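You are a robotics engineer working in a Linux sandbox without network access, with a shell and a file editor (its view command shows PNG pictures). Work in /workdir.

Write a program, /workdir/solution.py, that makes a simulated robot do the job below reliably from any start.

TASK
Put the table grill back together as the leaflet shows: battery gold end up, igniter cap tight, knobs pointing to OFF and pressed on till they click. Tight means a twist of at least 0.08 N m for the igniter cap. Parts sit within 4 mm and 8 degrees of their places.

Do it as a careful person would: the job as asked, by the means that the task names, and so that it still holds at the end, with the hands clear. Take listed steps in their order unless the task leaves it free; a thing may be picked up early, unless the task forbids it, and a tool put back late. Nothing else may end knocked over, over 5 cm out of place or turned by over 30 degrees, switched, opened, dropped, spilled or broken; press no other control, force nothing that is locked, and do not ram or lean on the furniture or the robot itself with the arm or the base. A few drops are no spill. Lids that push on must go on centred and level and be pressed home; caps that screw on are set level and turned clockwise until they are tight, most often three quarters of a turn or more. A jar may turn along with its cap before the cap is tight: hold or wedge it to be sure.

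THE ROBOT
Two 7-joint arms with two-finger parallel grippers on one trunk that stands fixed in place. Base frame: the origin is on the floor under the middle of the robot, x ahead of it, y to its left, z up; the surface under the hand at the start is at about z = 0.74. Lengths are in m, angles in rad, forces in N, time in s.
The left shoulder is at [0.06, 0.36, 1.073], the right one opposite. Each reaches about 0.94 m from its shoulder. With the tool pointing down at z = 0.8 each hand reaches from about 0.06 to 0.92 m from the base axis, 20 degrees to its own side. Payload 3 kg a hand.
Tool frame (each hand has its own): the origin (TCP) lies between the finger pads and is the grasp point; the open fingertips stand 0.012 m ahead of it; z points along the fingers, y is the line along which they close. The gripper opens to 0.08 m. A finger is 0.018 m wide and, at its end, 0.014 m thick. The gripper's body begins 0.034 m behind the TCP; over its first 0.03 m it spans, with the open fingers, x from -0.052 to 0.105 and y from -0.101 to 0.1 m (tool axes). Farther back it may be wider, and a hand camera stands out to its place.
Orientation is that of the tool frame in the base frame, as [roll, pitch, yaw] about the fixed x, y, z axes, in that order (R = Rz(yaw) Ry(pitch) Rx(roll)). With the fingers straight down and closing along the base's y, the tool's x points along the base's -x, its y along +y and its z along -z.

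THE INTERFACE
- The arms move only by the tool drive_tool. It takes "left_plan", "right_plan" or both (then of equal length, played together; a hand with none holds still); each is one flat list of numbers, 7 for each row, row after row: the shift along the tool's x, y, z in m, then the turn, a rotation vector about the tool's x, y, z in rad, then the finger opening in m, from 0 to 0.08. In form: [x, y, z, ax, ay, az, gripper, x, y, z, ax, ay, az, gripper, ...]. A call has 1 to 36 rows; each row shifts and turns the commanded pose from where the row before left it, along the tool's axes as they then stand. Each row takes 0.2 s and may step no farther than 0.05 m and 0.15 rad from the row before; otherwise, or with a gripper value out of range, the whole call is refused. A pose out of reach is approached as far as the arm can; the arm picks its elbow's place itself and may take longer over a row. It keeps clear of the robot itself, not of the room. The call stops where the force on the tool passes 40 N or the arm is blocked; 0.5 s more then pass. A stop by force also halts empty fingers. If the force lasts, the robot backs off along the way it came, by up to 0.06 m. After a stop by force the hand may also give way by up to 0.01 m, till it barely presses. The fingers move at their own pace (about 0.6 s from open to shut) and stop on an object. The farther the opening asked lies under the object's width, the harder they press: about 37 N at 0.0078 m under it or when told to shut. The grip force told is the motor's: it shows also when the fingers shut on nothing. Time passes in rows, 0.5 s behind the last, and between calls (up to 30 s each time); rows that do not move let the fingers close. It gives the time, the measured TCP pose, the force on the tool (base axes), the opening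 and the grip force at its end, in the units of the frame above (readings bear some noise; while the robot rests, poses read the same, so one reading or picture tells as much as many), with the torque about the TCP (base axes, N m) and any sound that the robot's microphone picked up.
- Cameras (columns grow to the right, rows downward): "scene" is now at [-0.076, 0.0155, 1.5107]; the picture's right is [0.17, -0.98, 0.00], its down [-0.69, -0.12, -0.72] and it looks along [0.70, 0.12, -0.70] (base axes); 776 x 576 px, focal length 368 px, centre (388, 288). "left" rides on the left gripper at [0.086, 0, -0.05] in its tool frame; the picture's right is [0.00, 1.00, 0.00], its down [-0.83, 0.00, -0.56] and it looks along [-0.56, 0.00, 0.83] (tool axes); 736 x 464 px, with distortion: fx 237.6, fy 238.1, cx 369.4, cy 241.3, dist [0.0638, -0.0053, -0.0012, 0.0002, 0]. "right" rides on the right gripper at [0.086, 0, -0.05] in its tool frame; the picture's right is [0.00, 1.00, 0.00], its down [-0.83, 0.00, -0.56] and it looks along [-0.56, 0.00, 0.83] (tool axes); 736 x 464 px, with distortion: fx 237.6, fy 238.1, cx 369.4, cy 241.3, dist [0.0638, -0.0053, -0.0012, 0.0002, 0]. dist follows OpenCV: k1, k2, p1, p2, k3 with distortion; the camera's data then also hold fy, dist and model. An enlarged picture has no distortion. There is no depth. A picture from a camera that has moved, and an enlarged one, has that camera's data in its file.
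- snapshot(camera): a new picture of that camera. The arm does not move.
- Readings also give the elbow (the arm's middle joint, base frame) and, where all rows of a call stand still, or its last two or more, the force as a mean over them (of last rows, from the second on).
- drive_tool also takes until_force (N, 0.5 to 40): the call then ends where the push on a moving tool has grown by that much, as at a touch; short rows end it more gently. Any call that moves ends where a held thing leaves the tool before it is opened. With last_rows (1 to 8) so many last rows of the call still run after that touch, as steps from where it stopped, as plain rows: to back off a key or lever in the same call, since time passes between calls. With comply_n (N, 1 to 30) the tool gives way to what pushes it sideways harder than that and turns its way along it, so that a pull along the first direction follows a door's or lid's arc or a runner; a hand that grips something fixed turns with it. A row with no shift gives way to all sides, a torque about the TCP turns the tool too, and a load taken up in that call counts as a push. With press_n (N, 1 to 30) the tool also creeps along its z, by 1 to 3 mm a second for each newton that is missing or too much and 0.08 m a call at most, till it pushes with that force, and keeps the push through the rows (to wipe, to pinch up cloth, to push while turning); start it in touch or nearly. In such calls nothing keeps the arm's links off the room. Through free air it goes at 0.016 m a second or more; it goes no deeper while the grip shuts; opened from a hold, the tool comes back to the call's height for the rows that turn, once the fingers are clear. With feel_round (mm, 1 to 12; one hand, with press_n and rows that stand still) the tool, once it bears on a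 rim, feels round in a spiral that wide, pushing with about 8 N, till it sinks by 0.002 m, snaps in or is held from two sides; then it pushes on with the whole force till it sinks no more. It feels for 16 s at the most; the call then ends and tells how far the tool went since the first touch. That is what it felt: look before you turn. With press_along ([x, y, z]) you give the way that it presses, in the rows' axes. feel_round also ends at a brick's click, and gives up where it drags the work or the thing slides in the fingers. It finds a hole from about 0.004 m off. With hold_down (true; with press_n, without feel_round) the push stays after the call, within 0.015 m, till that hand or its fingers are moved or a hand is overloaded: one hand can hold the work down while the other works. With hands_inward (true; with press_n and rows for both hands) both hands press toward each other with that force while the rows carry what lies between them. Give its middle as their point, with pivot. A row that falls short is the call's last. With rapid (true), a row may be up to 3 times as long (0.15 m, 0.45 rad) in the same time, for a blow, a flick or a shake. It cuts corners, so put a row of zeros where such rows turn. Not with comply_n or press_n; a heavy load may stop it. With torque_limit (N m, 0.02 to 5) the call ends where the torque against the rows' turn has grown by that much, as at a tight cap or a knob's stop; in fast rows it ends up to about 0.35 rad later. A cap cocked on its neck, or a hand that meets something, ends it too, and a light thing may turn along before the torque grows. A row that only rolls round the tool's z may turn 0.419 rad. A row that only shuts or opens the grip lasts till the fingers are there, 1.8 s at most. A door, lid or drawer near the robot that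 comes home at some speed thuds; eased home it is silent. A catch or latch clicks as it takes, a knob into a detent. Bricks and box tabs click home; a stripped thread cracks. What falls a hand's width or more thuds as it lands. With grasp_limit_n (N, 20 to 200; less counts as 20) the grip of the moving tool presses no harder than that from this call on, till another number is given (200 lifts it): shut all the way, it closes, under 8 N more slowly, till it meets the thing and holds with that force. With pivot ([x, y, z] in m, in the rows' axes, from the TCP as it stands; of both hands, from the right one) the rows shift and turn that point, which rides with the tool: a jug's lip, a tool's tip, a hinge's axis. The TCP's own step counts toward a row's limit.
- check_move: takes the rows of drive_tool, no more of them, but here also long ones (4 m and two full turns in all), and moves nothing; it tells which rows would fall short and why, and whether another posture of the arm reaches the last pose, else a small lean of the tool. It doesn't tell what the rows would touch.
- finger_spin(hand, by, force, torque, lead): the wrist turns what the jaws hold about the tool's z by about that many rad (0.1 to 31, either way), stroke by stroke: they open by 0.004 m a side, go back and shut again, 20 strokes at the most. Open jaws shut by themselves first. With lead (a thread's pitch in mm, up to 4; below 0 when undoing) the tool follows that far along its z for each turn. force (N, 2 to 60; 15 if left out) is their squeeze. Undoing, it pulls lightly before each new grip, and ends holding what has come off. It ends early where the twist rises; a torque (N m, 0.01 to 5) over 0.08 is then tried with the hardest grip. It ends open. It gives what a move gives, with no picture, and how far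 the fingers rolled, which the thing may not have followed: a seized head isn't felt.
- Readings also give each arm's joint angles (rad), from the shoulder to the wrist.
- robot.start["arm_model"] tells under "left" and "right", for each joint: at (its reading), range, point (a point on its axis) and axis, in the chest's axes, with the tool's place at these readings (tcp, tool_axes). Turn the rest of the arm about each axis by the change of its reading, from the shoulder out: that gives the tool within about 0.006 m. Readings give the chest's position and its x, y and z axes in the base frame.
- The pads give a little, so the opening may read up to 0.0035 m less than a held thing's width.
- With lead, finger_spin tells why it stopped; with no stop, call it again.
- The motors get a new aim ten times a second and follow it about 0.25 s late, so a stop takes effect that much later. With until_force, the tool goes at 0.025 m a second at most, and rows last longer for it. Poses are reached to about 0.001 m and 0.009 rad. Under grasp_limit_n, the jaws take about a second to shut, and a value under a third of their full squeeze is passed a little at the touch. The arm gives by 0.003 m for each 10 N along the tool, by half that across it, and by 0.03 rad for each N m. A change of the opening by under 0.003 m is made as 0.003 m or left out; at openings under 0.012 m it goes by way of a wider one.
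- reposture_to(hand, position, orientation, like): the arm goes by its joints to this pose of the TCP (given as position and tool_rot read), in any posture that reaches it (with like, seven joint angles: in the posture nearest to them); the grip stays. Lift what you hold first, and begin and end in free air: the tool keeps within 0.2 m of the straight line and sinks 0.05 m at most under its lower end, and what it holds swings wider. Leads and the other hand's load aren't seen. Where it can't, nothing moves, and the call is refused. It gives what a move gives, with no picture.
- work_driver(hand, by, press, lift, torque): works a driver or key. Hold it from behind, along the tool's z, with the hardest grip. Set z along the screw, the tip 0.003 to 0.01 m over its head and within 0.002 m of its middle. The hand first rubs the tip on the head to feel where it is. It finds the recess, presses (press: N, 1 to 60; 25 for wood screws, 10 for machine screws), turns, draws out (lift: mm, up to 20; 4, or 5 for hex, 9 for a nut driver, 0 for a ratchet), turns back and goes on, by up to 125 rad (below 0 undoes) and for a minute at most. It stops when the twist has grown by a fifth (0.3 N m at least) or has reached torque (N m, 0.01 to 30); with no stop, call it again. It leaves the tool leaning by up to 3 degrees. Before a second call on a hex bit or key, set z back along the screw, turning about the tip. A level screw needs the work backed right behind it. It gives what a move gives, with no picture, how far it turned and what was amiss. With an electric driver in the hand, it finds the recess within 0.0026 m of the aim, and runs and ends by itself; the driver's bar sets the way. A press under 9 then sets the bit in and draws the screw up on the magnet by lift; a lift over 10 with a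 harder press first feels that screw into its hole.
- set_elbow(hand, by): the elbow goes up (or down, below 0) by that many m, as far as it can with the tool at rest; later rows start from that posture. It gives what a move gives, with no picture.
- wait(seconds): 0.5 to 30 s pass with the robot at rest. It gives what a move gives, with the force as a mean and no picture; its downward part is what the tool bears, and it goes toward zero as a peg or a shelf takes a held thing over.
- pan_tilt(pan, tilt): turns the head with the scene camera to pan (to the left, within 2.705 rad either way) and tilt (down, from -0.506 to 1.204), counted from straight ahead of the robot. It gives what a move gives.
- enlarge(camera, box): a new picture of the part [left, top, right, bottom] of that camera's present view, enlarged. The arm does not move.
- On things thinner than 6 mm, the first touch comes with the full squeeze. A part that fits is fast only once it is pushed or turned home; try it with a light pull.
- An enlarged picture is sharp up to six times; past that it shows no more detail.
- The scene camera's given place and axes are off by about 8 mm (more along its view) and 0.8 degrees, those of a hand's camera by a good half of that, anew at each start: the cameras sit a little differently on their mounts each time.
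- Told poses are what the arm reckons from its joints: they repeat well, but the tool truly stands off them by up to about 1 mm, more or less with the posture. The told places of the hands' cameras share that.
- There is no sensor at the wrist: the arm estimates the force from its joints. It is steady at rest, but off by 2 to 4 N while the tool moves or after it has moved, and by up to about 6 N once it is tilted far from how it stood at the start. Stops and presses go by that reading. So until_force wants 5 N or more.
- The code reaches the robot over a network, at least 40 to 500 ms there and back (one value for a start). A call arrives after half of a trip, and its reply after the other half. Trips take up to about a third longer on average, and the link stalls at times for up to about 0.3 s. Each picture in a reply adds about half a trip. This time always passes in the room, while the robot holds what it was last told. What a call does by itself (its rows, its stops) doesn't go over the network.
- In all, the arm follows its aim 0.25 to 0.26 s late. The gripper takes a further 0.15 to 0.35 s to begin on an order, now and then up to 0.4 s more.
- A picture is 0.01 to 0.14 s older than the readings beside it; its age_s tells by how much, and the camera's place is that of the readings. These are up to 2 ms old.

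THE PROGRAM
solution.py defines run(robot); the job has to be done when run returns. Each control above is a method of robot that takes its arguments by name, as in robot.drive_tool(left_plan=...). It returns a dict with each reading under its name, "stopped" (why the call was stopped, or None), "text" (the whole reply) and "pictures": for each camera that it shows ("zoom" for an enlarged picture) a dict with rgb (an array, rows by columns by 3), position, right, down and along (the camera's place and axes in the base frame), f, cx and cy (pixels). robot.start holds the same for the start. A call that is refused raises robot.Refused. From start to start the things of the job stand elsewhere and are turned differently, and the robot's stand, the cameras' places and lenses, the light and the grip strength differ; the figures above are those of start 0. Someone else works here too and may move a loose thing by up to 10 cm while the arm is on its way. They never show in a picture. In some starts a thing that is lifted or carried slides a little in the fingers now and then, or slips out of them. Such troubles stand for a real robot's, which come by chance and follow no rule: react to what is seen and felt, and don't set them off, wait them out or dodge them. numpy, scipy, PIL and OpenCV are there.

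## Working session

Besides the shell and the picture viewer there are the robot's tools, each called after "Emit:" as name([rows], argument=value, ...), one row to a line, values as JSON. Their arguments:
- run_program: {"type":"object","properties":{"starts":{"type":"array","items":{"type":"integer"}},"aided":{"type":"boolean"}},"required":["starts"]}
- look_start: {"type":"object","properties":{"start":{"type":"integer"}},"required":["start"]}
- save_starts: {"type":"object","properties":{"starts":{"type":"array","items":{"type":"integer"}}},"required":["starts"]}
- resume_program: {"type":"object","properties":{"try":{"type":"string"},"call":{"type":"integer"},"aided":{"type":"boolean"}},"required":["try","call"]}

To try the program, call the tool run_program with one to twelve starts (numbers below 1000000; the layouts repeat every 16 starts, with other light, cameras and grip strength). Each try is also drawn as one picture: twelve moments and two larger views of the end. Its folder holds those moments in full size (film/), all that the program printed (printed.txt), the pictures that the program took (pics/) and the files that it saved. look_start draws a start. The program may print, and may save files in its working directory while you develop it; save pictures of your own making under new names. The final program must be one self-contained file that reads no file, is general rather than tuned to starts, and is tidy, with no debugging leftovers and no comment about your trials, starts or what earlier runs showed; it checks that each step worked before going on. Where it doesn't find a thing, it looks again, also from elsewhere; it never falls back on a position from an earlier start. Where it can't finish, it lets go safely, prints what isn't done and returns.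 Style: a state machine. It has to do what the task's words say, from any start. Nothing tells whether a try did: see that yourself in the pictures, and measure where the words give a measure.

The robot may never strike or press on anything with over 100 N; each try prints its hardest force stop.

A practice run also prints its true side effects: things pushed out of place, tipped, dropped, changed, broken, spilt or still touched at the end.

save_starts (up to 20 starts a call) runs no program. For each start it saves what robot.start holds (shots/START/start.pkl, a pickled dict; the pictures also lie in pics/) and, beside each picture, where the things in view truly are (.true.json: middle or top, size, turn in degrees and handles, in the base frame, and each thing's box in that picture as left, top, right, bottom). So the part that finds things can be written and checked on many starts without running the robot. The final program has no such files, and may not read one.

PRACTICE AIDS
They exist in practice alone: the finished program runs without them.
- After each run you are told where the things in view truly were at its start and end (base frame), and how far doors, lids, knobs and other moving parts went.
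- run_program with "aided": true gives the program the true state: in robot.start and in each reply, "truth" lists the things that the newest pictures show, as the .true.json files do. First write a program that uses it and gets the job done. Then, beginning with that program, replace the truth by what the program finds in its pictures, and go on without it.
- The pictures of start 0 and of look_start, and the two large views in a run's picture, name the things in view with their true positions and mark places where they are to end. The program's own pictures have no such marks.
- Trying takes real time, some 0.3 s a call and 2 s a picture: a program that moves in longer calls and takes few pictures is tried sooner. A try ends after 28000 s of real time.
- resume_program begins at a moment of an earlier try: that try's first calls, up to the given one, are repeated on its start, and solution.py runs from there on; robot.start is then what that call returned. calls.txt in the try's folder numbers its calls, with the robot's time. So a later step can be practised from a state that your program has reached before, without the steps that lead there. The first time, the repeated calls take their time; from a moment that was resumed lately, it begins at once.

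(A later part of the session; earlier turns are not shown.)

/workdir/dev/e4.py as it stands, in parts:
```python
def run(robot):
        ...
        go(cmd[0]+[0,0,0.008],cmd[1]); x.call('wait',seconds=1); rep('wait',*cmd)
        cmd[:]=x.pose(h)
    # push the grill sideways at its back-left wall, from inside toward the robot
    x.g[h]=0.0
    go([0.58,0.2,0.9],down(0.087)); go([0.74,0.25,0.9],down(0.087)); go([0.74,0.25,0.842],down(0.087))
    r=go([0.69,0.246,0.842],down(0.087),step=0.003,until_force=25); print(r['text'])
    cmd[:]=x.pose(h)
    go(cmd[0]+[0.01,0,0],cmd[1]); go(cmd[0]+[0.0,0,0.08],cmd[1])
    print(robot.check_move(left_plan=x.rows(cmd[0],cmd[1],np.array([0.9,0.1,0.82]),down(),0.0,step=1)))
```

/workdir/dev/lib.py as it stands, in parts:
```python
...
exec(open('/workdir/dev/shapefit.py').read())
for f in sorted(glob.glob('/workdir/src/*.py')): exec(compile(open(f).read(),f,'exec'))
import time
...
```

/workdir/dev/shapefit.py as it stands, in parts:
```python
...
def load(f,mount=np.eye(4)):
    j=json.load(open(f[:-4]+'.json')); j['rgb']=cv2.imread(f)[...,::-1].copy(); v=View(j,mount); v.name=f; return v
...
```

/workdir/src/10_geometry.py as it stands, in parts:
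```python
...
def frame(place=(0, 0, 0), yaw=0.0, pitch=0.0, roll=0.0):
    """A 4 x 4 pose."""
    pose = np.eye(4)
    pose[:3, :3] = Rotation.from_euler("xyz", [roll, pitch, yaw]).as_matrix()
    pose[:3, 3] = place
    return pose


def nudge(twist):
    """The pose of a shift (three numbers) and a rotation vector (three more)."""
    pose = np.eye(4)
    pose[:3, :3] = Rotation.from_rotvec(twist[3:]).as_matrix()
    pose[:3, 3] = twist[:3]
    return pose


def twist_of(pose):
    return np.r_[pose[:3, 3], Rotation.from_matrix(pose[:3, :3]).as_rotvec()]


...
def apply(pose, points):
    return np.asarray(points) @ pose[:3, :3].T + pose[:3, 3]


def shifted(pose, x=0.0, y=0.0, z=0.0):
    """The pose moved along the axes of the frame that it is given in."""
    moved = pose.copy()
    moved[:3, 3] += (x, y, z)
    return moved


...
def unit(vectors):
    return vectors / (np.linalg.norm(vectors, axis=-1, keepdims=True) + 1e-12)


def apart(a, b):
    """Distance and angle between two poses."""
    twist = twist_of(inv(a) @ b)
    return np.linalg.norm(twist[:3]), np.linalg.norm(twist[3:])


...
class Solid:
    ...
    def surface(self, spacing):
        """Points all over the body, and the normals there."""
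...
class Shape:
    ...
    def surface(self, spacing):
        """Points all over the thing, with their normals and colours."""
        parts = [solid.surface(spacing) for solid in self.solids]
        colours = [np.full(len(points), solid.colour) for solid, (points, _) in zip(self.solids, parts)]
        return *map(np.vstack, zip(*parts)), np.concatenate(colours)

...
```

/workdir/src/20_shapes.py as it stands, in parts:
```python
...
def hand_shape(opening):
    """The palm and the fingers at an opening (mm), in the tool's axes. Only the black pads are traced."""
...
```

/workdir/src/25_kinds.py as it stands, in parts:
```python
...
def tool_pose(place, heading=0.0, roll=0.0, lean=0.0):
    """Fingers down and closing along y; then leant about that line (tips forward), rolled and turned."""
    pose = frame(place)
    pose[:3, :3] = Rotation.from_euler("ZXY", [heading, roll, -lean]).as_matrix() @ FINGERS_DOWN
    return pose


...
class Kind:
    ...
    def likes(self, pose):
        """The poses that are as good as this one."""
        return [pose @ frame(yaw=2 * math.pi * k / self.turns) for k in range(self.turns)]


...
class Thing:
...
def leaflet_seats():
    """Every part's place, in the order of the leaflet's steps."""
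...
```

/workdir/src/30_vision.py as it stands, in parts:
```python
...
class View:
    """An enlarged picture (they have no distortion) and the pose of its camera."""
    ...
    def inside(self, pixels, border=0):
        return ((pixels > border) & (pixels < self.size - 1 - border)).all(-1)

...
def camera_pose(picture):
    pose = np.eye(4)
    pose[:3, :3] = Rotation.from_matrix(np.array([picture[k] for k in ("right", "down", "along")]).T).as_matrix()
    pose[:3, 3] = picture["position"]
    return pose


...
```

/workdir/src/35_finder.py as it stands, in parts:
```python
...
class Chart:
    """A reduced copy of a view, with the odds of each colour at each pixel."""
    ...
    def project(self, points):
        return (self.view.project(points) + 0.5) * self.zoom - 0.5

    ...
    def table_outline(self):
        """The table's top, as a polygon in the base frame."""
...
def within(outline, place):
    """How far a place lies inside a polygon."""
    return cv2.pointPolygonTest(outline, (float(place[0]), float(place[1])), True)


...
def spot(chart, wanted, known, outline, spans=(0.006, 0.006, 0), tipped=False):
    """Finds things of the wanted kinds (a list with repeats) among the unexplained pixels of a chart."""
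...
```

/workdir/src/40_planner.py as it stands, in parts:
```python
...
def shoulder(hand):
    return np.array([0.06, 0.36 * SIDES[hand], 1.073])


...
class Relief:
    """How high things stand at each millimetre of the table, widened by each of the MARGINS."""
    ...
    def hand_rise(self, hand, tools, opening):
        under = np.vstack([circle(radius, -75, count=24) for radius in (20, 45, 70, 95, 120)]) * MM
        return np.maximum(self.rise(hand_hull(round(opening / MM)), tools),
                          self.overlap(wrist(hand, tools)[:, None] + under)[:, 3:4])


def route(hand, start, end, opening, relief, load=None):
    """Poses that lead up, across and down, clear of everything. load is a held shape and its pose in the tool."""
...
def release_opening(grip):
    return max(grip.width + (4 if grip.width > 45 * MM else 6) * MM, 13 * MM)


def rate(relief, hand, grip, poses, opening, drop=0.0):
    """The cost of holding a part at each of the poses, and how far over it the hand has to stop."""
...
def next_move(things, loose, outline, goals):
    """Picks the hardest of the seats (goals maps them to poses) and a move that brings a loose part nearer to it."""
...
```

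```bash
cd /workdir && cat > src/50_robot.py <<'E'


# ---------------------------------------------------------------- the robot

class Trouble(Exception):
    """A step has not gone as it should."""


class Link:
    """The robot's controls, and its newest readings."""

    def __init__(self, robot):
        self.robot, self.readings = robot, robot.start

    def call(self, control, **arguments):
        try:
            reply = getattr(self.robot, control)(**arguments)
        except self.robot.Refused as refusal:
            raise Trouble(f"{control} was refused: {refusal}") from None
        if "left_position" in reply:
            self.readings = reply
        return reply


class Camera:
    """mount is the step from where the robot says that the camera is to where it truly is."""

    def __init__(self, link, name, carrier=frame):
        self.link, self.name, self.carrier, self.mount = link, name, carrier, np.eye(4)
        self.lens = link.robot.start["pictures"][name]
        self.bracket = inv(carrier()) @ camera_pose(self.lens)

    def look(self, points, margin=0.0):
        """An enlarged picture of some points, with a margin (m) round them."""
        size = np.array(np.shape(self.lens["rgb"])[1::-1])
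        local = apply(inv(self.carrier() @ self.bracket @ self.mount), points)
        rays = np.vstack([(local[:, :2] + shift) / np.maximum(local[:, 2:], 0.02) for shift in (margin, -margin)])
        spread = 1 + self.lens.get("dist", [0])[0] * (rays ** 2).sum(1, keepdims=True)
        pixels = np.clip(self.lens["f"] * rays * spread + [self.lens["cx"], self.lens["cy"]], 0, size)
        half = size / 2 * max(*np.ptp(pixels, axis=0) / size, 0.2)
        middle = np.clip((pixels.min(0) + pixels.max(0)) / 2, half, size - half)
        reply = self.link.call("enlarge", camera=self.name, box=[round(v) for v in (*middle - half, *middle + half)])
        return View(reply["pictures"]["zoom"], self.mount)


class Hand:
    def __init__(self, link, name):
        self.link, self.name, self.opening = link, name, 0.08
        self.camera = Camera(link, name, lambda: self.pose)
        self.home = tool_pose([0.45, 0.52 * SIDES[name], 1.15])

    def reading(self, what):
        return self.link.readings[f"{self.name}_{what}"]

    @property
    def pose(self):
        return frame(self.reading("position"), *self.reading("tool_rot")[::-1])

    @property
    def width(self):
        return self.reading("gripper_width")

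    @property
    def body(self):
        return hand_shape(round(self.width / MM)), self.pose

    def look(self, points, margin=0.0):
        self.link.call("wait", seconds=0.5)
        return self.camera.look(points, margin)

    def drive(self, rows, **options):
        """Plays rows, in as many calls as they need. Returns whether they ran to their end."""
        for first in range(0, len(rows), 36):
            plan = {f"{self.name}_plan": [float(value) for row in rows[first:first + 36] for value in row]}
            if self.link.call("drive_tool", **plan, **options)["stopped"]:
                return False
        return True

    def move(self, *poses, step=0.04, turn=0.14, opening=None, **options):
        """Goes straight from pose to pose. A new opening holds from the first of them on."""
        here, rows = self.pose, []
        for pose in poses:
            twist = twist_of(inv(here) @ pose)
            count = max(1, math.ceil(max(np.divide(apart(here, pose), (step, turn)))))
            rows += [[*twist_of(inv(nudge(twist * k / count)) @ nudge(twist * (k + 1) / count)), self.opening]
                     for k in range(count)]
            here, self.opening = pose, self.opening if opening is None else opening
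        return self.drive(rows, **options)

    def stay(self, rows=1, **options):
        return self.drive([[0] * 6 + [self.opening]] * rows, **options)

    def set_jaws(self, opening, **options):
        self.opening = min(opening, 0.08)
        self.stay(**options)

    def lift(self, height, step=0.015):
        return self.move(shifted(self.pose, z=height), step=step)

    def sink(self, target, *stages):
        """Moves over a pose and comes down by way of some heights above it, but stops at a touch."""
        ahead = [shifted(target, z=max(self.pose[2, 3] - target[2, 3], stages[0]))]
        for height in stages:
            if not self.move(*ahead, shifted(target, z=height), step=(5 if ahead else 2) * MM, until_force=8):
                return False
            ahead = []
        return True

    def travel(self, target, relief, opening=None, load=None):
        """Goes to a pose through free air. Returns whether it got there."""
        poses = route(self.name, self.pose, target, max(self.width, opening or 0), relief, load)
        self.move(*poses, opening=opening)
        distance, angle = apart(self.pose, target)
        return distance < 0.012 and angle < 0.05
E
cat > src/60_job.py <<'E'


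# ---------------------------------------------------------------- what is known of the table

WORKTOP = [[x, y, z] for x, z in ((0.5, TABLE_Z), (1.15, 1.05)) for y in (-0.6, 0.85)]
UNITS = np.array([0.5 * MM] * 3 + [0.002] * 3)


def corners_of(thing):
    return apply(thing.pose, thing.kind.shape.corners)


def bodies(things):
    return [(thing.kind.shape, thing.pose) for thing in things]


class Bench:
    """The grill, its seats, and all things as they were last seen."""

    def __init__(self):
        self.grill, self.seats = Thing(GRILL, np.eye(4)), leaflet_seats()
        self.things, self.outline = [self.grill], None

    def fitted(self):
        return [self.grill] + [seat.thing for seat in self.seats if seat.thing]

    def loose(self):
        return [thing for thing in self.things if thing not in self.fitted()]

    def besides(self, thing):
        return [other for other in self.things if other is not thing]

    def missing(self):
        kinds = [GRILL, LEAFLET, HOLDER] + [seat.kind for seat in self.seats]
        for thing in self.things:
            kinds.remove(thing.kind)
        return kinds

    def goal(self, seat, near=None):
        """A seat's pose; of those that are as good, the one nearest to a given pose."""
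        pose = (seat.within.thing if seat.within else self.grill).pose @ seat.pose
        return pose if near is None else min(seat.kind.likes(pose), key=lambda like: apart(like, near)[1])

    def refit(self, view, thing, spans, slack=np.zeros(6), hand=None, pivot=None, least=0.6):
        """Brings a thing's pose up to date from a picture. Returns whether it was found."""
        blockers = bodies(self.besides(thing)) + ([hand.body] if hand else [])
        pose, support = fit(view, thing.kind.shape, thing.pose, spans, slack, blockers, pivot)
        if support >= least:
            change = pose @ inv(thing.pose)
            for rider in self.fitted() if thing is self.grill else [thing]:
                rider.pose = change @ rider.pose
        return support >= least


def align_mount(hand, grill, pads, sightings):
    """Finds the camera's mount and the grill's pose that explain how the pads and the grill were seen."""
    def poses(values):
        return nudge(values[:6]), grill.pose @ frame(values[6:9], values[9])

    def misses(values):
        (mount, pose), lift = poses(values), frame([0, 0, 0.07])
        return np.concatenate([twist_of(inv(pose @ lift) @ told @ mount @ seen @ lift) / UNITS
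                               for told, seen in sightings] + [(pads[0] @ mount @ pads[1])[:3, 3] / (0.2 * MM)])

    guess = np.r_[twist_of(hand.camera.mount), np.zeros(4)]
    hand.camera.mount, grill.pose = poses(least_squares(misses, guess, loss="soft_l1").x)


# ---------------------------------------------------------------- the job

class Assembly:
    """A state machine: each state does one step, checks it, and returns the next state or raises Trouble."""

    def __init__(self, robot):
        self.link, self.bench = Link(robot), Bench()
        self.scene = Camera(self.link, "scene")
        self.hands = {name: Hand(self.link, name) for name in SIDES}
        self.uncalibrated = list(self.hands.values())
        self.move = self.hand = self.thing = self.held = None
        self.patience = 25

    def run(self):
        state = self.find_grill
        while state:
            try:
                state = state()
            except Trouble as trouble:
                print(f"{state.__name__}: {trouble}")
                self.patience -= 1
                state = self.survey if self.patience > 0 else self.finish if self.patience == 0 else None

    # ---- looking

    def find_grill(self):
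        self.park(*self.hands.values())
        chart = Chart(self.scene.look(WORKTOP), 1)
        found = spot(chart, [GRILL], [], chart.table_outline(), (0.02, 0.015, 0.02))
        if not found:
            raise Trouble("the grill is not in sight")
        self.bench.grill.pose = found[0].pose
        return self.calibrate_hand

    def calibrate_hand(self):
        hand, grill, sightings = self.uncalibrated[0], self.bench.grill, []
        side, place = SIDES[hand.name], grill.pose[:3, 3] + [-0.07, 0, 0.18]
        line = (place - shoulder(hand.name)) * [1, 1, 0]
        place -= unit(line) * max(np.linalg.norm(line) - 0.76, 0)
        for heading, lean in ((0.7, 0), (-0.2, 0.35), (-1.3, 0)):
            self.go(hand, tool_pose(place, side * heading, lean=lean), 0.02)
            if not sightings:
                shape, tool = hand.body
                view = hand.look(apply(tool, shape.points), 0.02)
                seen, support = fit(view, shape, tool, [0.018] * 3 + [0] * 3, [0] * 3 + [0.015] * 3, pivot=tool)
                if support < 0.6:
                    raise Trouble(f"the {hand.name} camera does not show the fingers")
                pads = inv(tool) @ view.told, inv(view.pose) @ seen
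                hand.camera.mount = inv(pads[1] @ pads[0])
            view = hand.look(corners_of(grill), 0.02)
            reach = 0.008 if sightings else 0.03
            seen, support = fit(view, GRILL_SHAPE, grill.pose, [reach, reach, 0.7 * reach, 0, 0, 0.05],
                                [0, 0, 0, 0.03, 0.03, 0], [hand.body])
            if support < 0.65:
                raise Trouble(f"the {hand.name} camera does not show the grill")
            sightings.append((view.told, inv(view.pose) @ seen))
            align_mount(hand, grill, pads, sightings)
        self.uncalibrated.remove(hand)
        return self.calibrate_hand if self.uncalibrated else self.calibrate_scene

    def calibrate_scene(self):
        self.park(*self.hands.values())
        view = self.scene.look(corners_of(self.bench.grill), 0.04)
        seen, support = fit(view, GRILL_SHAPE, self.bench.grill.pose, [0.04, 0.04, 0.035, 0, 0, 0.05],
                            [0, 0, 0, 0.02, 0.02, 0])
        if support < 0.65:
            raise Trouble("the scene camera does not show the grill where the hands saw it")
        self.scene.mount = inv(view.told) @ self.bench.grill.pose @ inv(seen) @ view.pose
        return self.survey

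    def survey(self):
        """Finds all loose things anew, with the arms out of the way."""
        bench = self.bench
        self.park(*self.hands.values())
        chart = Chart(self.scene.look(WORKTOP), 1)
        bench.outline, bench.things = chart.table_outline(), bench.fitted()
        bench.things += spot(chart, [LEAFLET], bench.things, bench.outline, (0.02, 0.02, 0))
        low, high = bench.outline[:, 1].min() + 0.2, bench.outline[:, 1].max() - 0.2
        for y in np.linspace(low, high, math.ceil((high - low) / 0.28) + 1):
            view = self.scene.look([[0.5, y, TABLE_Z], [1.02, y, TABLE_Z + 0.04],
                                    [0.75, y - 0.24, TABLE_Z], [0.75, y + 0.24, TABLE_Z]])
            bench.things += spot(Chart(view), bench.missing(), bench.things, bench.outline)
        return self.choose

    # ---- moving a part

    def choose(self):
        bench = self.bench
        empty = [seat for seat in bench.seats if not seat.thing]
        if not empty:
            return self.finish
        kind = empty[0].kind
        loose = [thing for thing in bench.loose() if thing.kind is kind]
        if not loose:
            raise Trouble(f"no {kind.name} is in sight")
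        self.move = next_move(bench.things, loose, bench.outline,
                              {seat: bench.goal(seat) for seat in empty if seat.kind is kind})
        if not self.move:
            raise Trouble(f"there is no way to move a {kind.name}")
        self.hand, self.thing = self.hands[self.move.hand], self.move.thing
        return self.approach

    def approach(self):
        """Goes over the part and looks where exactly it lies."""
        bench, hand, thing, move = self.bench, self.hand, self.thing, self.move
        thing.pose = move.pick.pose
        self.go(hand, shifted(thing.pose @ move.grip.pose, z=0.065), move.grip.opening)
        view = hand.look(corners_of(thing), 0.05)
        for other in [thing] + [other for other in bench.loose() if other is not thing and other.kind is not LEAFLET]:
            if other is thing or view.inside(view.project(corners_of(other))).all():
                turn = 0.08 if other.kind.turns <= 4 else 0
                if not bench.refit(view, other, [0.009, 0.009, 0, 0, 0, turn], [0, 0, MM, 0, 0, 0], hand) and other is thing:
                    raise Trouble(f"the {thing.kind.name} is no longer where it was")
        if np.isinf(rate(Relief(bench.besides(thing)), hand.name, move.grip, thing.pose[None], move.grip.opening)[0]):
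            return self.choose
        return self.grasp if move.grip.width else self.slide

    def slide(self):
        """Draws the part along the table under the shut fingertips."""
        hand, thing, move = self.hand, self.thing, self.move
        touch = thing.pose @ move.grip.pose
        if not hand.sink(touch, 3 * MM):
            raise Trouble(f"something is in the way over the {thing.kind.name}")
        hand.stay(6, press_n=8, press_along=list(-touch[2, :3]))
        start = hand.pose
        hand.move(shifted(start, *(move.place.pose - thing.pose)[:2, 3]), step=0.008, press_n=8, press_along=list(-touch[2, :3]))
        thing.pose = shifted(thing.pose, *(hand.pose - start)[:2, 3])
        hand.lift(0.06)
        if not self.bench.refit(hand.look(corners_of(thing), 0.04), thing, [0.025, 0.025, 0, 0, 0, 0.5], [0, 0, MM, 0, 0, 0], hand):
            raise Trouble(f"the {thing.kind.name} has not followed the fingertips")
        return self.choose

    def grasp(self):
        hand, thing, grip = self.hand, self.thing, self.move.grip
        if not hand.sink(thing.pose @ grip.pose, 0.02, 0):
            raise Trouble(f"something is in the way beside the {thing.kind.name}")
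        hand.set_jaws(0, grasp_limit_n=20 if thing.kind is CUP else 200)
        self.held = inv(grip.pose)
        if not self.holds():
            hand.set_jaws(grip.opening)
            raise Trouble(f"the {thing.kind.name} is not between the fingers")
        hand.lift(0.04, 0.01)
        return self.carry

    def carry(self):
        """Takes the part over its place and looks how it sits in the fingers."""
        bench, hand, thing, move = self.bench, self.hand, self.thing, self.move
        relief, tool = Relief(bench.besides(thing)), move.place.pose @ inv(self.held)
        rise = max(relief.hand_rise(hand.name, tool[None], hand.width)[0, 3] + 0.005, thing.kind.entry + 0.025,
                   relief.rise(thing.kind.shape.surface(6 * MM), move.place.pose[None])[0, 3] + 0.012)
        if not hand.travel(shifted(tool, z=rise), relief, load=(thing.kind.shape, self.held)) or not self.holds():
            raise Trouble(f"the {thing.kind.name} has not arrived")
        thing.pose = hand.pose @ self.held
        if not bench.refit(hand.look(corners_of(thing), 0.015), thing, [0.008, 0, 0.008, 0, 0.15, 0],
                           [0, MM, 0, 0.02, 0, 0.02], hand, hand.pose):
            raise Trouble(f"the {thing.kind.name} has slipped")
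        self.held = inv(hand.pose) @ thing.pose
        if move.seat:
            view = hand.look([move.place.pose[:3, 3]], 0.13)
            if not bench.refit(view, bench.grill, [0.005, 0.005, 0, 0, 0, 0.03], [0, 0, MM, 0, 0, 0], hand):
                raise Trouble("the grill is no longer where it was")
            move.place.pose = bench.goal(move.seat, thing.pose)
        return {CAP: self.screw_on, KNOB: self.press_on}.get(move.seat and thing.kind, self.set_down)

    def set_down(self):
        hand, place = self.hand, self.move.place
        if not hand.sink(place.pose @ inv(self.held), max(self.thing.kind.entry, place.rise) + 0.008, place.rise + 0.5 * MM):
            print("touch", np.round((hand.pose @ self.held - place.pose)[:3, 3] / MM, 1))  #DEV
        return self.release

    def press_on(self):
        hand = self.hand
        tool = self.move.place.pose @ inv(self.held)
        hand.sink(tool, 0.02, 0.012)
        hand.stay(10, press_n=8)
        hand.stay(10, press_n=28)
        return self.release

    def screw_on(self):
        hand = self.hand
        tool = self.move.place.pose @ inv(self.held)
        hand.sink(tool, 0.02, 0.012)
        hand.stay(10, press_n=6)
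        self.link.call("finger_spin", hand=hand.name, by=20, force=30, torque=0.15, lead=2)
        return self.release

    def release(self):
        """Lets go and looks how the part has come to lie."""
        bench, hand, thing, move = self.bench, self.hand, self.thing, self.move
        hand.set_jaws(release_opening(move.grip))
        self.held, thing.pose = None, move.place.pose
        hand.lift(0.06)
        turn = 0.1 if thing.kind.turns <= 4 else 0
        if not bench.refit(hand.look(corners_of(thing), 0.03), thing, [0.005, 0.005, 0.008, 0, 0, turn], [0, 0, 0, 0.05, 0.05, 0], hand):
            print(f"the {thing.kind.name} is not where it was let go")
        if move.seat:
            move.seat.thing = thing
        return self.choose

    def finish(self):
        self.park(*self.hands.values())

    # ---- helpers

    def holds(self):
        return -4.5 * MM < self.hand.width - self.move.grip.width < 2 * MM and self.hand.width > MM

    def go(self, hand, target, opening=None):
        self.park(*(other for other in self.hands.values() if other is not hand))
        if not hand.travel(target, Relief(self.bench.things), opening):
            raise Trouble(f"the {hand.name} hand has not got where it should")

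    def park(self, *hands):
        for hand in hands:
            if apart(hand.pose, hand.home)[0] > 0.03:
                hand.travel(hand.home, Relief(self.bench.things))


def run(robot):
    Assembly(robot).run()
E
cat > dev/hooks.py <<'E'


# ---- DEV hooks
import pickle, time, os, traceback, copy
np.set_printoptions(precision=1, suppress=True, linewidth=220)
_L = open("log.txt", "w"); _FITS = []; _STATES = []; _N = dict(pic=0, call=0)
def note(*a): print(*a, file=_L, flush=True)
_SH = {id(k.shape): k.name for k in (GRILL, LEAFLET, HOLDER, CUP, BURNER, TRAY, BRIQUETTE, GRATE, BATTERY, CAP, KNOB)}
_K = {k.name: k for k in (GRILL, LEAFLET, HOLDER, CUP, BURNER, TRAY, BRIQUETTE, GRATE, BATTERY, CAP, KNOB)}
def _sn(shape): return _SH.get(id(shape)) or round(2e3 * abs(shape.solids[1].corners[:, 1]).min())
_fit = fit
def fit(view, shape, pose, spans, slack=np.zeros(6), blockers=(), pivot=None):
    p, s = _fit(view, shape, pose, spans, slack, blockers, pivot)
    if traceback.extract_stack(limit=2)[0].name != "refined":
        pv = frame(apply(pose, shape.middle)) if pivot is None else pivot
        t = twist_of(inv(pv) @ p @ inv(pose) @ pv)
        note(f"   fit{len(_FITS)} pic{view.number} {_sn(shape)} s={s:.2f} mm", t[:3] * 1e3, "deg", t[3:] / DEG)
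        _FITS.append(dict(pic=view.number, mount=inv(view.told) @ view.pose, shape=_sn(shape), guess=pose, spans=spans, slack=slack, pivot=pivot, blockers=[(_sn(a), b) for a, b in blockers], pose=p, support=s))
    return p, s
_look = Camera.look
def _look2(self, *a, **k):
    v = _look(self, *a, **k); _N["pic"] += 1; v.number = _N["pic"]; return v
Camera.look = _look2
_call = Link.call
def _call2(self, control, **k):
    r = _call(self, control, **k); _N["call"] += 1
    if control not in ("enlarge",):
        h = k.get("hand") or ("left" if "left_plan" in k else "right")
        extra = [l for l in r["text"].split("\n") if not l.startswith(("left_", "right_", "time", "chest", "head", "truth"))]
        extra = [l for l in extra if l.strip()]
        opts = {a: b for a, b in k.items() if not a.endswith("plan") and a != "press_along"}
        if control != "wait": note(f"  c{_N['call']} t{r['time']:.0f} {h[0]} {len(k.get(h + '_plan', [])) // 7 or control} {opts or ''} z={(r[h + '_position'][2] - .74) * 1e3:.1f} w={r[h + '_gripper_width'] * 1e3:.1f} F", np.array(r[h + "_force"]), f"Tz={r[h + '_torque'][2]:.2f}", r["stopped"] or "", " | ".join(extra)[:400])
        elif "sound" in r["text"]: note("  wait", extra)
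    return r
Link.call = _call2
_move = Hand.move
def _move2(self, *poses, **k):
    ok = _move(self, *poses, **k); e = (self.pose - poses[-1])[:3, 3] * 1e3; a = Rotation.from_matrix(self.pose[:3, :3] @ poses[-1][:3, :3].T).as_rotvec() * 1e3
    note("     err", e, a.round()); return ok
Hand.move = _move2
def _show(m):
    def d(st):
        T = st.pose @ m.grip.pose; h, r, l = Rotation.from_matrix(T[:3, :3] @ FINGERS_DOWN).as_euler("ZXY", degrees=True); return f"({T[0,3]:.3f},{T[1,3]:.3f} h{h:.0f} c{st.cost:.1f})"
    h, r, l = Rotation.from_matrix(m.grip.pose[:3, :3] @ FINGERS_DOWN).as_euler("ZXY", degrees=True)
    return f"{m.thing.kind.name} {m.hand[0]} w{m.grip.width*1e3:.0f} l{-l:.0f} r{r:.0f} x{m.grip.pose[0,3]*1e3:.0f} {d(m.pick)}->{d(m.place)} up{m.place.rise*1e3:.0f} {'' if m.seat else 'RELAY'}"
def _snap(job):
    b = job.bench
    return dict(call=_N["call"], pic=_N["pic"], things=[(t.kind.name, t.pose) for t in b.things], seats=[b.things.index(s.thing) if s.thing else None for s in b.seats], outline=b.outline,
                mounts={c.name: c.mount for c in [job.scene] + [h.camera for h in job.hands.values()]}, openings={n: h.opening for n, h in job.hands.items()})
def _wrap(name):
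    f = getattr(Assembly, name)
    @functools.wraps(f)
    def g(self):
        t0 = time.process_time(); note(f"{name.upper()} after call {_N['call']}")
        if name == "choose": _STATES.append(_snap(self))
        try: return f(self)
        except Trouble as t: note("  TROUBLE", t); raise
        finally:
            if name == "choose" and self.move: note("  MOVE", _show(self.move), f"cpu {time.process_time() - t0:.0f}")
            if name in ("survey", "search"): note("  missing", [k.name for k in self.bench.missing()], [l for l in LOG if l[2] + l[3] > 0.9], f"cpu {time.process_time() - t0:.0f}"); LOG.clear()
    setattr(Assembly, name, g)
for _n, _f in list(vars(Assembly).items()):
    if callable(_f) and _f.__code__.co_argcount == 1 and _n not in ("run", "holds", "park") and not _n.startswith("_"): _wrap(_n)
RESUME = None
PATIENCE = None
def run(robot):
    job = Assembly(robot)
    if PATIENCE: job.patience = PATIENCE
    if RESUME:
        s = pickle.loads(RESUME); b = job.bench; b.things = [Thing(_K[n], p) for n, p in s["things"]]; b.grill = b.things[0]; b.outline = s["outline"]; job.uncalibrated = []; _N["call"] = s["call"]
        for seat, i in zip(b.seats, s["seats"]): seat.thing = None if i is None else b.things[i]
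        job.scene.mount = s["mounts"]["scene"]
        for n, h in job.hands.items(): h.camera.mount, h.opening = s["mounts"][n], s["openings"][n]
        job.find_grill = job.choose
    try: job.run()
    except Exception: traceback.print_exc(file=_L); _L.flush(); raise
    finally:
        _STATES.append(_snap(job)); pickle.dump(dict(fits=_FITS, states=_STATES), open("dev.pkl", "wb"))
E
cat > dev/build.py <<'E'
"""build.py [final] | [resume RUN CALL] [-p N] [-x extra.py]"""
import sys,glob,pickle,re
a=sys.argv[1:]
s=''.join(open(f).read() for f in sorted(glob.glob('/workdir/src/*.py')))
if 'final' in a:
    s=''.join(l for l in s.splitlines(True) if not l.rstrip().endswith('#DEV'))
    s=re.sub(r'\n{4,}','\n\n\n',s); s=re.sub(r'\n+(# -{20})',r'\n\n\n\1',s).rstrip()+'\n'
else:
    s+=open('/workdir/dev/hooks.py').read()
    if 'resume' in a:
        i=a.index('resume'); st=[x for x in pickle.load(open(glob.glob(f'/workdir/runs/{a[i+1]}*/dev.pkl')[0],'rb'))['states'] if x['call']==int(a[i+2])][0]
        s+=f'RESUME = {pickle.dumps(st)!r}\n'
    if '-p' in a: s+=f'PATIENCE = {a[a.index("-p")+1]}\n'
    if '-x' in a: s+=open(a[a.index('-x')+1]).read()
compile(s,'solution.py','exec'); open('/workdir/solution.py','w').write(s); print(len(s.splitlines()),'lines')
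E
python3 dev/build.py -p 3
```

```text
1515 lines
```

Emit:
run_program(starts=[0,4,7], aided=true)

```text
start 0: the program ran to its end; ended at 103 s after 27 calls; force stops 0; side effects: none; picture: runs/009_start0/film.png
truly, at the start (base frame, m): table grill middle [0.749, 0.182, 0.788], turned -85.0 degrees; grease cup middle [0.914, -0.157, 0.751], turned -71.0 degrees; burner tube middle [0.612, 0.481, 0.75], turned -87.0 degrees; briquette tray middle [0.814, 0.496, 0.746], turned -74.0 degrees; cooking grate middle [0.627, 0.375, 0.757], turned -95.0 degrees; ceramic briquette middle [0.601, -0.051, 0.752], turned -91.0 degrees; ceramic briquette middle [0.576, 0.077, 0.752], turned -79.0 degrees; ceramic briquette middle [0.738, 0.001, 0.752], turned -84.0 degrees; ceramic briquette middle [0.812, -0.026, 0.752], turned -52.0 degrees; burner tube middle [0.627, 0.536, 0.75], turned -86.0 degrees; briquette tray middle [0.73, 0.621, 0.746], turned -64.0 degrees; cooking grate middle [0.857, 0.379, 0.757], turned -85.0 degrees; ceramic briquette middle [0.671, -0.016, 0.752], turned -91.0 degrees; ceramic briquette middle [0.682, -0.113, 0.752], turned -83.0 degrees; ceramic briquette middle [0.751, -0.09, 0.752], turned -76.0 degrees; ceramic briquette middle [0.809, -0.123, 0.752], turned -91.0 degrees
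truly, at the end (base frame, m): table grill middle [0.749, 0.182, 0.788], turned -85.0 degrees; grease cup middle [0.914, -0.157, 0.751], turned -71.0 degrees; burner tube middle [0.612, 0.481, 0.75], turned -87.0 degrees; briquette tray middle [0.814, 0.496, 0.746], turned -74.0 degrees; cooking grate middle [0.627, 0.375, 0.757], turned -95.0 degrees; ceramic briquette middle [0.601, -0.051, 0.752], turned -91.0 degrees; ceramic briquette middle [0.576, 0.077, 0.752], turned -79.0 degrees; ceramic briquette middle [0.738, 0.001, 0.752], turned -84.0 degrees; ceramic briquette middle [0.812, -0.026, 0.752], turned -52.0 degrees; burner tube middle [0.627, 0.536, 0.75], turned -86.0 degrees; briquette tray middle [0.73, 0.621, 0.746], turned -64.0 degrees; cooking grate middle [0.857, 0.379, 0.757], turned -85.0 degrees; ceramic briquette middle [0.671, -0.016, 0.752], turned -91.0 degrees; ceramic briquette middle [0.682, -0.113, 0.752], turned -83.0 degrees; ceramic briquette middle [0.751, -0.09, 0.752], turned -76.0 degrees; ceramic briquette middle [0.809, -0.123, 0.752], turned -91.0 degrees
calibrate_hand: the left camera does not show the grill
approach: the grease cup is no longer where it was
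approach: the grease cup is no longer where it was

start 4: the program ran to its end; ended at 1041 s after 500 calls; force stops 0; side effects: none; picture: runs/009_start4/film.png
truly, at the start (base frame, m): table grill middle [0.746, 0.041, 0.788], turned -101.0 degrees; grease cup middle [0.758, -0.332, 0.751], turned -105.0 degrees; burner tube middle [0.688, 0.355, 0.75], turned -84.0 degrees; briquette tray middle [0.927, 0.349, 0.746], turned -102.0 degrees; cooking grate middle [0.676, 0.252, 0.757], turned -97.0 degrees; ceramic briquette middle [0.606, -0.119, 0.752], turned -111.0 degrees; ceramic briquette middle [0.677, -0.134, 0.752], turned -83.0 degrees; ceramic briquette middle [0.742, -0.143, 0.752], turned -98.0 degrees; ceramic briquette middle [0.807, -0.171, 0.752], turned -94.0 degrees; burner tube middle [0.712, 0.424, 0.75], turned -95.0 degrees; briquette tray middle [0.818, 0.495, 0.746], turned -120.0 degrees; cooking grate middle [0.914, 0.232, 0.757], turned -92.0 degrees; ceramic briquette middle [0.6, -0.183, 0.752], turned -112.0 degrees; ceramic briquette middle [0.66, -0.214, 0.752], turned -83.0 degrees; ceramic briquette middle [0.72, -0.213, 0.752], turned -100.0 degrees; ceramic briquette middle [0.828, -0.259, 0.752], turned -115.0 degrees
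truly, at the end (base frame, m): table grill middle [0.746, 0.041, 0.788], turned -101.0 degrees; grease cup middle [0.783, 0.034, 0.779], turned -101.0 degrees; burner tube middle [0.773, -0.021, 0.781], turned -101.0 degrees; briquette tray middle [0.793, 0.089, 0.801], turned -101.0 degrees; cooking grate middle [0.775, -0.022, 0.853], turned -101.0 degrees; ceramic briquette middle [0.752, -0.017, 0.811], turned 79.0 degrees; ceramic briquette middle [0.735, 0.101, 0.811], turned -101.0 degrees; ceramic briquette middle [0.774, 0.092, 0.811], turned -101.0 degrees; ceramic briquette middle [0.714, -0.01, 0.811], turned 78.0 degrees; burner tube middle [0.794, 0.09, 0.781], turned -101.0 degrees; briquette tray middle [0.772, -0.021, 0.801], turned -101.0 degrees; cooking grate middle [0.795, 0.091, 0.845], turned 79.0 degrees; ceramic briquette middle [0.813, 0.086, 0.811], turned -101.0 degrees; ceramic briquette middle [0.828, -0.033, 0.811], turned 78.0 degrees; ceramic briquette middle [0.79, -0.024, 0.811], turned -102.0 degrees; ceramic briquette middle [0.85, 0.077, 0.811], turned -102.0 degrees
touch [0.3 1.  9.1]
the grate is not where it was let go
touch [-0.2 -0.4 45.2]

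start 7: the program ran to its end; ended at 991 s after 476 calls; force stops 0; side effects: none; picture: runs/009_start7/film.png
truly, at the start (base frame, m): table grill middle [0.709, 0.08, 0.788], turned -86.0 degrees; grease cup middle [0.805, -0.286, 0.751], turned -99.0 degrees; burner tube middle [0.671, 0.412, 0.75], turned -85.0 degrees; briquette tray middle [0.855, 0.411, 0.746], turned -91.0 degrees; cooking grate middle [0.656, 0.302, 0.757], turned -94.0 degrees; ceramic briquette middle [0.617, -0.102, 0.752], turned -77.0 degrees; ceramic briquette middle [0.675, -0.116, 0.752], turned -85.0 degrees; ceramic briquette middle [0.758, -0.091, 0.752], turned -97.0 degrees; ceramic briquette middle [0.849, -0.127, 0.752], turned -102.0 degrees; burner tube middle [0.685, 0.505, 0.75], turned -61.0 degrees; briquette tray middle [0.912, 0.518, 0.746], turned -97.0 degrees; cooking grate middle [0.856, 0.3, 0.757], turned -93.0 degrees; ceramic briquette middle [0.606, -0.164, 0.752], turned -80.0 degrees; ceramic briquette middle [0.682, -0.197, 0.752], turned -73.0 degrees; ceramic briquette middle [0.757, -0.156, 0.752], turned -86.0 degrees; ceramic briquette middle [0.846, -0.208, 0.752], turned -76.0 degrees
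truly, at the end (base frame, m): table grill middle [0.709, 0.08, 0.788], turned -86.0 degrees; grease cup middle [0.746, 0.082, 0.779], turned -86.0 degrees; burner tube middle [0.743, 0.14, 0.781], turned -86.0 degrees; briquette tray middle [0.751, 0.026, 0.801], turned -86.0 degrees; cooking grate middle [0.743, 0.139, 0.845], turned 94.0 degrees; ceramic briquette middle [0.685, 0.135, 0.811], turned 94.0 degrees; ceramic briquette middle [0.73, 0.024, 0.815], turned -86.0 degrees; ceramic briquette middle [0.723, 0.138, 0.811], turned -86.0 degrees; ceramic briquette middle [0.762, 0.141, 0.811], turned 95.0 degrees; burner tube middle [0.751, 0.025, 0.781], turned -86.0 degrees; briquette tray middle [0.743, 0.14, 0.801], turned -86.0 degrees; cooking grate middle [0.752, 0.026, 0.845], turned -86.0 degrees; ceramic briquette middle [0.801, 0.144, 0.811], turned -86.0 degrees; ceramic briquette middle [0.769, 0.027, 0.811], turned -85.0 degrees; ceramic briquette middle [0.693, 0.022, 0.811], turned 94.0 degrees; ceramic briquette middle [0.808, 0.031, 0.811], turned -85.0 degrees
approach: the tray is no longer where it was
touch [0.2 0.1 9.1]
```

```bash
cd /workdir; ls runs/009_start4 runs/009_start4/pics | head -20; du -sh runs/009_start4; df -h /workdir | tail -1; head -120 runs/009_start4/log.txt | cut -c1-260
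```

```text
runs/009_start4:
calls.txt
dev.pkl
film
film.png
log.txt
pics
printed.txt
solution.py

runs/009_start4/pics:
000_left.json
000_left.png
000_right.json
000_right.png
000_scene.json
000_scene.png
004_zoom.json
004_zoom.png
008_zoom.json
56M	runs/009_start4
/dev/vda        252G  1.9G   80G   3% /
FIND_GRILL after call 0
  c1 t4 l 14  z=410.6 w=79.9 F [-1.  -1.5 -0.4] Tz=0.05  left joints allow a turn about the tool's z of: [4.189, -2.443]
     err [ 0.  -0.2  0.6] [-0.  0. -1.]
  c2 t7 r 12  z=409.8 w=79.9 F [1.  1.1 0.7] Tz=-0.12  right joints allow a turn about the tool's z of: [2.618, -4.189]
     err [-0.7 -0.1 -0.2] [-1. -0.  2.]
CALIBRATE_HAND after call 3
  c4 t14 l 18  z=198.8 w=19.6 F [-2.  -0.7 -0.1] Tz=0.04  left joints allow a turn about the tool's z of: [5.236, -1.047]
     err [ 0.1  0.  -1.1] [-1.  3.  1.]
   fit0 pic2 20 s=0.93 mm [ 0.4  4.3 -8.9] deg [-0.1 -0.3 -0.1]
   fit1 pic3 grill s=0.84 mm [ 14.3 -15.7 -19.3] deg [-0.   0.  -0.5]
  c9 t20 l 13  z=200.2 w=19.6 F [-0.1 -0.4  1.3] Tz=0.11  left joints allow a turn about the tool's z of: [4.538, -2.443]
     err [ 0.2 -0.9  0.3] [-0. -4. -0.]
   fit2 pic4 grill s=0.94 mm [-0.1  0.8 -0.5] deg [-0.1 -0.  -0.1]
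  c12 t26 l 15  z=200.1 w=19.6 F [-1.8 -0.5 -0.3] Tz=-0.04  left joints allow a turn about the tool's z of: [3.316, -2.967]
     err [-0.2  0.8  0.2] [ 5. -0. -1.]
   fit3 pic5 grill s=0.88 mm [0.4 1.6 0.3] deg [ 0.1  0.  -0.1]
CALIBRATE_HAND after call 14
  c15 t31 l 18  z=408.6 w=19.6 F [-1.  -0.4 -0.1] Tz=0.04  left joints allow a turn about the tool's z of: [4.189, -3.491]
     err [ 0.3  0.8 -1.4] [-5.  0. -0.]
  c16 t37 r 21  z=179.8 w=19.6 F [ 1.   1.7 -1.5] Tz=0.08  right joints allow a turn about the tool's z of: [0.873, -5.236]
     err [-0.3 -0.6 -0.7] [0. 3. 1.]
   fit4 pic6 20 s=0.88 mm [2.4 5.1 0.4] deg [ 0.  -0.1  0.1]
   fit5 pic7 grill s=0.84 mm [-0.4  1.5 -0.1] deg [ 0.3  0.1 -0.1]
  c21 t43 r 13  z=180.8 w=19.6 F [0.9 2.  0. ] Tz=-0.21  right joints allow a turn about the tool's z of: [2.094, -4.712]
     err [1.  0.7 0.3] [ 0. -3.  0.]
   fit6 pic8 grill s=0.84 mm [ 0.1 -1.   0.2] deg [ 0.  -0.1  0.1]
  c24 t49 r 15  z=180.7 w=19.6 F [ 0.2  3.2 -0.2] Tz=0.03  right joints allow a turn about the tool's z of: [2.793, -3.316]
     err [-0.8 -0.2  0.2] [ 4. -3. -4.]
   fit7 pic9 grill s=0.78 mm [ 0.6 -1.1  0.5] deg [0.  0.1 0.1]
CALIBRATE_SCENE after call 26
  c27 t55 r 21  z=413.1 w=19.6 F [-0.6  2.9 -0.7] Tz=-0.04  right joints allow a turn about the tool's z of: [3.491, -4.189]
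     err [2.1 0.4 3.1] [-4.  4.  6.]
   fit8 pic10 grill s=0.89 mm [-9.9 14.  14.1] deg [ 0.5 -0.4  0.5]
SURVEY after call 28
  missing [] [('briquette', 0.88, 0.79, 0.97, [0.609, -0.12]), ('briquette', 0.87, 0.79, 0.99, [0.68, -0.135]), ('briquette', 0.82, 0.77, 0.98, [0.745, -0.144]), ('tray', 0.28, 0.34, 0.92, [0.926, 0.349]), ('grate', 0.33, 0.67, 0.81, [0.677, 0.265]), ('tray', 
CHOOSE after call 34
  MOVE grease cup r w36 l10 r0 x-21 (0.739,-0.327 h-15 c0.1)->(0.762,0.038 h-11 c1.0) up0  cpu 1
APPROACH after call 34
  c35 t74 r 16  z=86.4 w=47.7 F [ 1.   2.4 -0.8] Tz=0.04  right joints allow a turn about the tool's z of: [2.269, -4.538]
     err [ 1.5 -0.7 -0.4] [-5. -4. -2.]
   fit9 pic17 grease cup s=1.00 mm [-1.6  0.8  1.1] deg [0.  0.  0.2]
   fit10 pic17 battery s=1.00 mm [ 2.5 -2.2 -0. ] deg [0. 0. 0.]
   fit11 pic17 battery holder s=0.89 mm [-0.7  0.2  0.2] deg [ 0.   0.  -0.1]
   fit12 pic17 briquette s=0.81 mm [0.3 2.  0.1] deg [0.  0.  0.2]
GRASP after call 37
  c38 t78 r 10 {'until_force': 8} z=42.8 w=47.7 F [-0.2  1.5 -1.9] Tz=0.08  right joints allow a turn about the tool's z of: [2.269, -4.538]
     err [-0.3  0.3 -0. ] [5. 4. 2.]
  c39 t81 r 10 {'until_force': 8} z=22.9 w=47.7 F [0.4 3.2 1.4] Tz=0.03  right joints allow a turn about the tool's z of: [2.269, -4.538]
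     err [-0.2 -0.2  0.1] [ 4. -5.  0.]
  c40 t83 r 1 {'grasp_limit_n': 20} z=23.2 w=35.5 F [-2.1  3.1 -0.1] Tz=-0.03  right joints allow a turn about the tool's z of: [2.269, -4.538]
  c41 t85 r 5  z=63.0 w=35.5 F [-0.5  3.9 -0.6] Tz=-0.25  right joints allow a turn about the tool's z of: [2.269, -4.538]
     err [-0.5  0.3 -0.2] [-1.  2. -0.]
CARRY after call 41
  c42 t89 r 16  z=80.4 w=35.5 F [ 0.2  4.2 -0.4] Tz=-0.12  right joints allow a turn about the tool's z of: [1.222, -4.712]
     err [ 1.3 -0.3  0.9] [ 2.  0. -3.]
   fit13 pic18 grease cup s=0.98 mm [ 0.2 -0.2  1.3] deg [ 0.3  0.2 -0.2]
   fit14 pic19 grill s=0.80 mm [ 0.1 -0.2 -0.2] deg [0. 0. 0.]
SET_DOWN after call 46
  c47 t93 r 5 {'until_force': 8} z=64.0 w=35.5 F [-0.3  3.1 -0.3] Tz=-0.08  right joints allow a turn about the tool's z of: [1.222, -4.712]
     err [0.5 0.1 0.8] [-4.  3.  0.]
  c48 t95 r 7 {'until_force': 8} z=51.3 w=35.5 F [-0.8  1.5 -1.1] Tz=0.10  right joints allow a turn about the tool's z of: [1.222, -4.712]
     err [-0.5 -0.1 -0.4] [ 0. -2. -1.]
RELEASE after call 48
  c49 t97 r 1  z=51.3 w=41.4 F [-0.7  1.5 -0.8] Tz=0.10  right joints allow a turn about the tool's z of: [1.222, -4.712]
  c50 t99 r 5  z=111.0 w=41.4 F [0.9 2.5 0. ] Tz=0.00  right joints allow a turn about the tool's z of: [1.222, -4.712]
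     err [-0.3  0.6 -0.3] [0. 0. 0.]
   fit15 pic20 grease cup s=0.97 mm [ 3.5  0.1 -3.3] deg [0.  0.2 0.3]
CHOOSE after call 52
  MOVE burner l w18 l5 r8 x-14 (0.698,0.424 h-5 c0.0)->(0.779,0.091 h-11 c1.1) up8  cpu 2
APPROACH after call 52
  c53 t108 r 22  z=408.2 w=41.4 F [-0.6  0.6 -0.8] Tz=0.06  right joints allow a turn about the tool's z of: [3.491, -4.189]
     err [ 0.1 -1.6 -1.8] [ 2. -0. -2.]
  c54 t112 l 15  z=84.3 w=29.6 F [-1.3  0.1 -0.4] Tz=0.01  left joints allow a turn about the tool's z of: [4.189, -2.793]
     err [ 0.1  0.4 -0.3] [4. 2. 2.]
   fit16 pic21 burner s=0.82 mm [-0.1 -0.3  0. ] deg [0.  0.  0.3]
   fit17 pic21 tray s=0.83 mm [ 0.5  0.1 -0.2] deg [0.  0.  0.1]
GRASP after call 56
  c57 t116 l 10 {'until_force': 8} z=39.5 w=29.6 F [-1.1 -0.7 -0.4] Tz=0.09  left joints allow a turn about the tool's z of: [4.189, -2.793]
     err [ 0.1  0.2 -0.1] [ 4.  2. -4.]
  c58 t119 l 10 {'until_force': 8} z=18.9 w=29.6 F [-1.5  0.1 -0.5] Tz=0.14  left joints allow a turn about the tool's z of: [4.189, -2.793]
     err [ 0.1 -0.6 -0.7] [-6. -6.  4.]
  c59 t120 l 1 {'grasp_limit_n': 200} z=19.1 w=17.0 F [-0.7  0.1 -0.4] Tz=0.13  left joints allow a turn about the tool's z of: [4.189, -2.793]
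  c60 t122 l 5  z=58.8 w=17.0 F [-2.  -0.2 -1.6] Tz=0.02  left joints allow a turn about the tool's z of: [4.189, -2.793]
     err [ 0.7  0.  -0.3] [0. 2. 2.]
CARRY after call 60
  c61 t126 l 14  z=129.4 w=17.0 F [-0.5 -0.7 -0.8] Tz=0.10  left joints allow a turn about the tool's z of: [4.189, -2.094]
     err [-1.3 -0.6  0.4] [-1. -4. -8.]
   fit18 pic22 burner s=0.88 mm [-0.2 -0.1 -1.3] deg [-0.3  1.  -0. ]
   fit19 pic23 grill s=0.84 mm [-0.2 -0.1 -0.5] deg [0. 0. 0.]
SET_DOWN after call 65
  c66 t132 l 11 {'until_force': 8} z=82.1 w=17.0 F [-0.3  0.2  0.3] Tz=0.16  left joints allow a turn about the tool's z of: [4.189, -2.094]
     err [0.1 0.7 0.7] [-1.  2.  6.]
  c67 t135 l 12 {'until_force': 8} z=58.5 w=17.0 F [-1.6 -0.4 -0.6] Tz=0.11  left joints allow a turn about the tool's z of: [4.189, -2.094]
     err [-0.6  0.3  0.1] [-1.  2. -3.]
RELEASE after call 67
  c68 t136 l 1  z=58.6 w=24.1 F [-1.1 -0.1  0.1] Tz=0.09  left joints allow a turn about the tool's z of: [4.189, -2.094]
  c69 t138 l 5  z=117.8 w=24.1 F [-2.2  0.2 -1.4] Tz=0.07  left joints allow a turn about the tool's z of: [4.189, -2.094]
     err [ 0.1 -0.2 -0.8] [0. 0. 0.]
   fit20 pic24 burner s=0.78 mm [-1.4  0.3  1.4] deg [-0.2  0.9 -0.2]
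CHOOSE after call 71
  MOVE burner l w18 l10 r-8 x-15 (0.674,0.355 h6 c0.0)->(0.758,-0.018 h-11 c1.0) up10  cpu 1
APPROACH after call 71
  c72 t144 l 13  z=87.4 w=30.0 F [-1.6 -0.5  0.7] Tz=0.13  left joints allow a turn about the tool's z of: [4.363, -2.618]
     err [-0.4 -0.1  2.2] [ 5. -5.  2.]
   fit21 pic25 burner s=0.83 mm [-0.3 -0.2  0.1] deg [ 0.   0.  -0.1]
   fit22 pic25 grate s=0.94 mm [ 0.2  0.4 -0.4] deg [0.  0.  0.1]
GRASP after call 74
  c75 t149 l 11 {'until_force': 8} z=40.8 w=30.0 F [-1.7  0.5  0.5] Tz=0.18  left joints allow a turn about the tool's z of: [4.363, -2.793]
     err [ 0.3 -0.5  0.5] [-4. -4. -4.]
  c76 t152 l 11 {'until_force': 8} z=20.5 w=30.0 F [-1.5  0.   0.5] Tz=0.07  left joints allow a turn about the tool's z of: [4.538, -2.793]
     err [0.1 0.4 0.2] [2. 4. 2.]
  c77 t153 l 1 {'grasp_limit_n': 200} z=20.6 w=17.0 F [-1.   0.2  0.5] Tz=0.05  left joints allow a turn about the tool's z of: [4.538, -2.793]
  c78 t155 l 5  z=59.9 w=17.0 F [-0.8 -0.3 -1.5] Tz=-0.02  left joints allow a turn about the tool's z of: [4.363, -2.618]
     err [-0.3  0.  -0.7] [0. 0. 0.]
CARRY after call 78
  c79 t159 l 15  z=128.2 w=17.0 F [-0.7 -0.2 -0.1] Tz=0.08  left joints allow a turn about the tool's z of: [4.363, -1.92]
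     err [ 0.1 -1.  -1. ] [ 4. -1.  0.]
   fit23 pic26 burner s=0.84 mm [ 0.5 -0.2 -0.6] deg [-0.2  0.2  0.2]
   fit24 pic27 grill s=0.83 mm [-0.3 -0.1  0.3] deg [ 0.  0. -0.]
SET_DOWN after call 83
```

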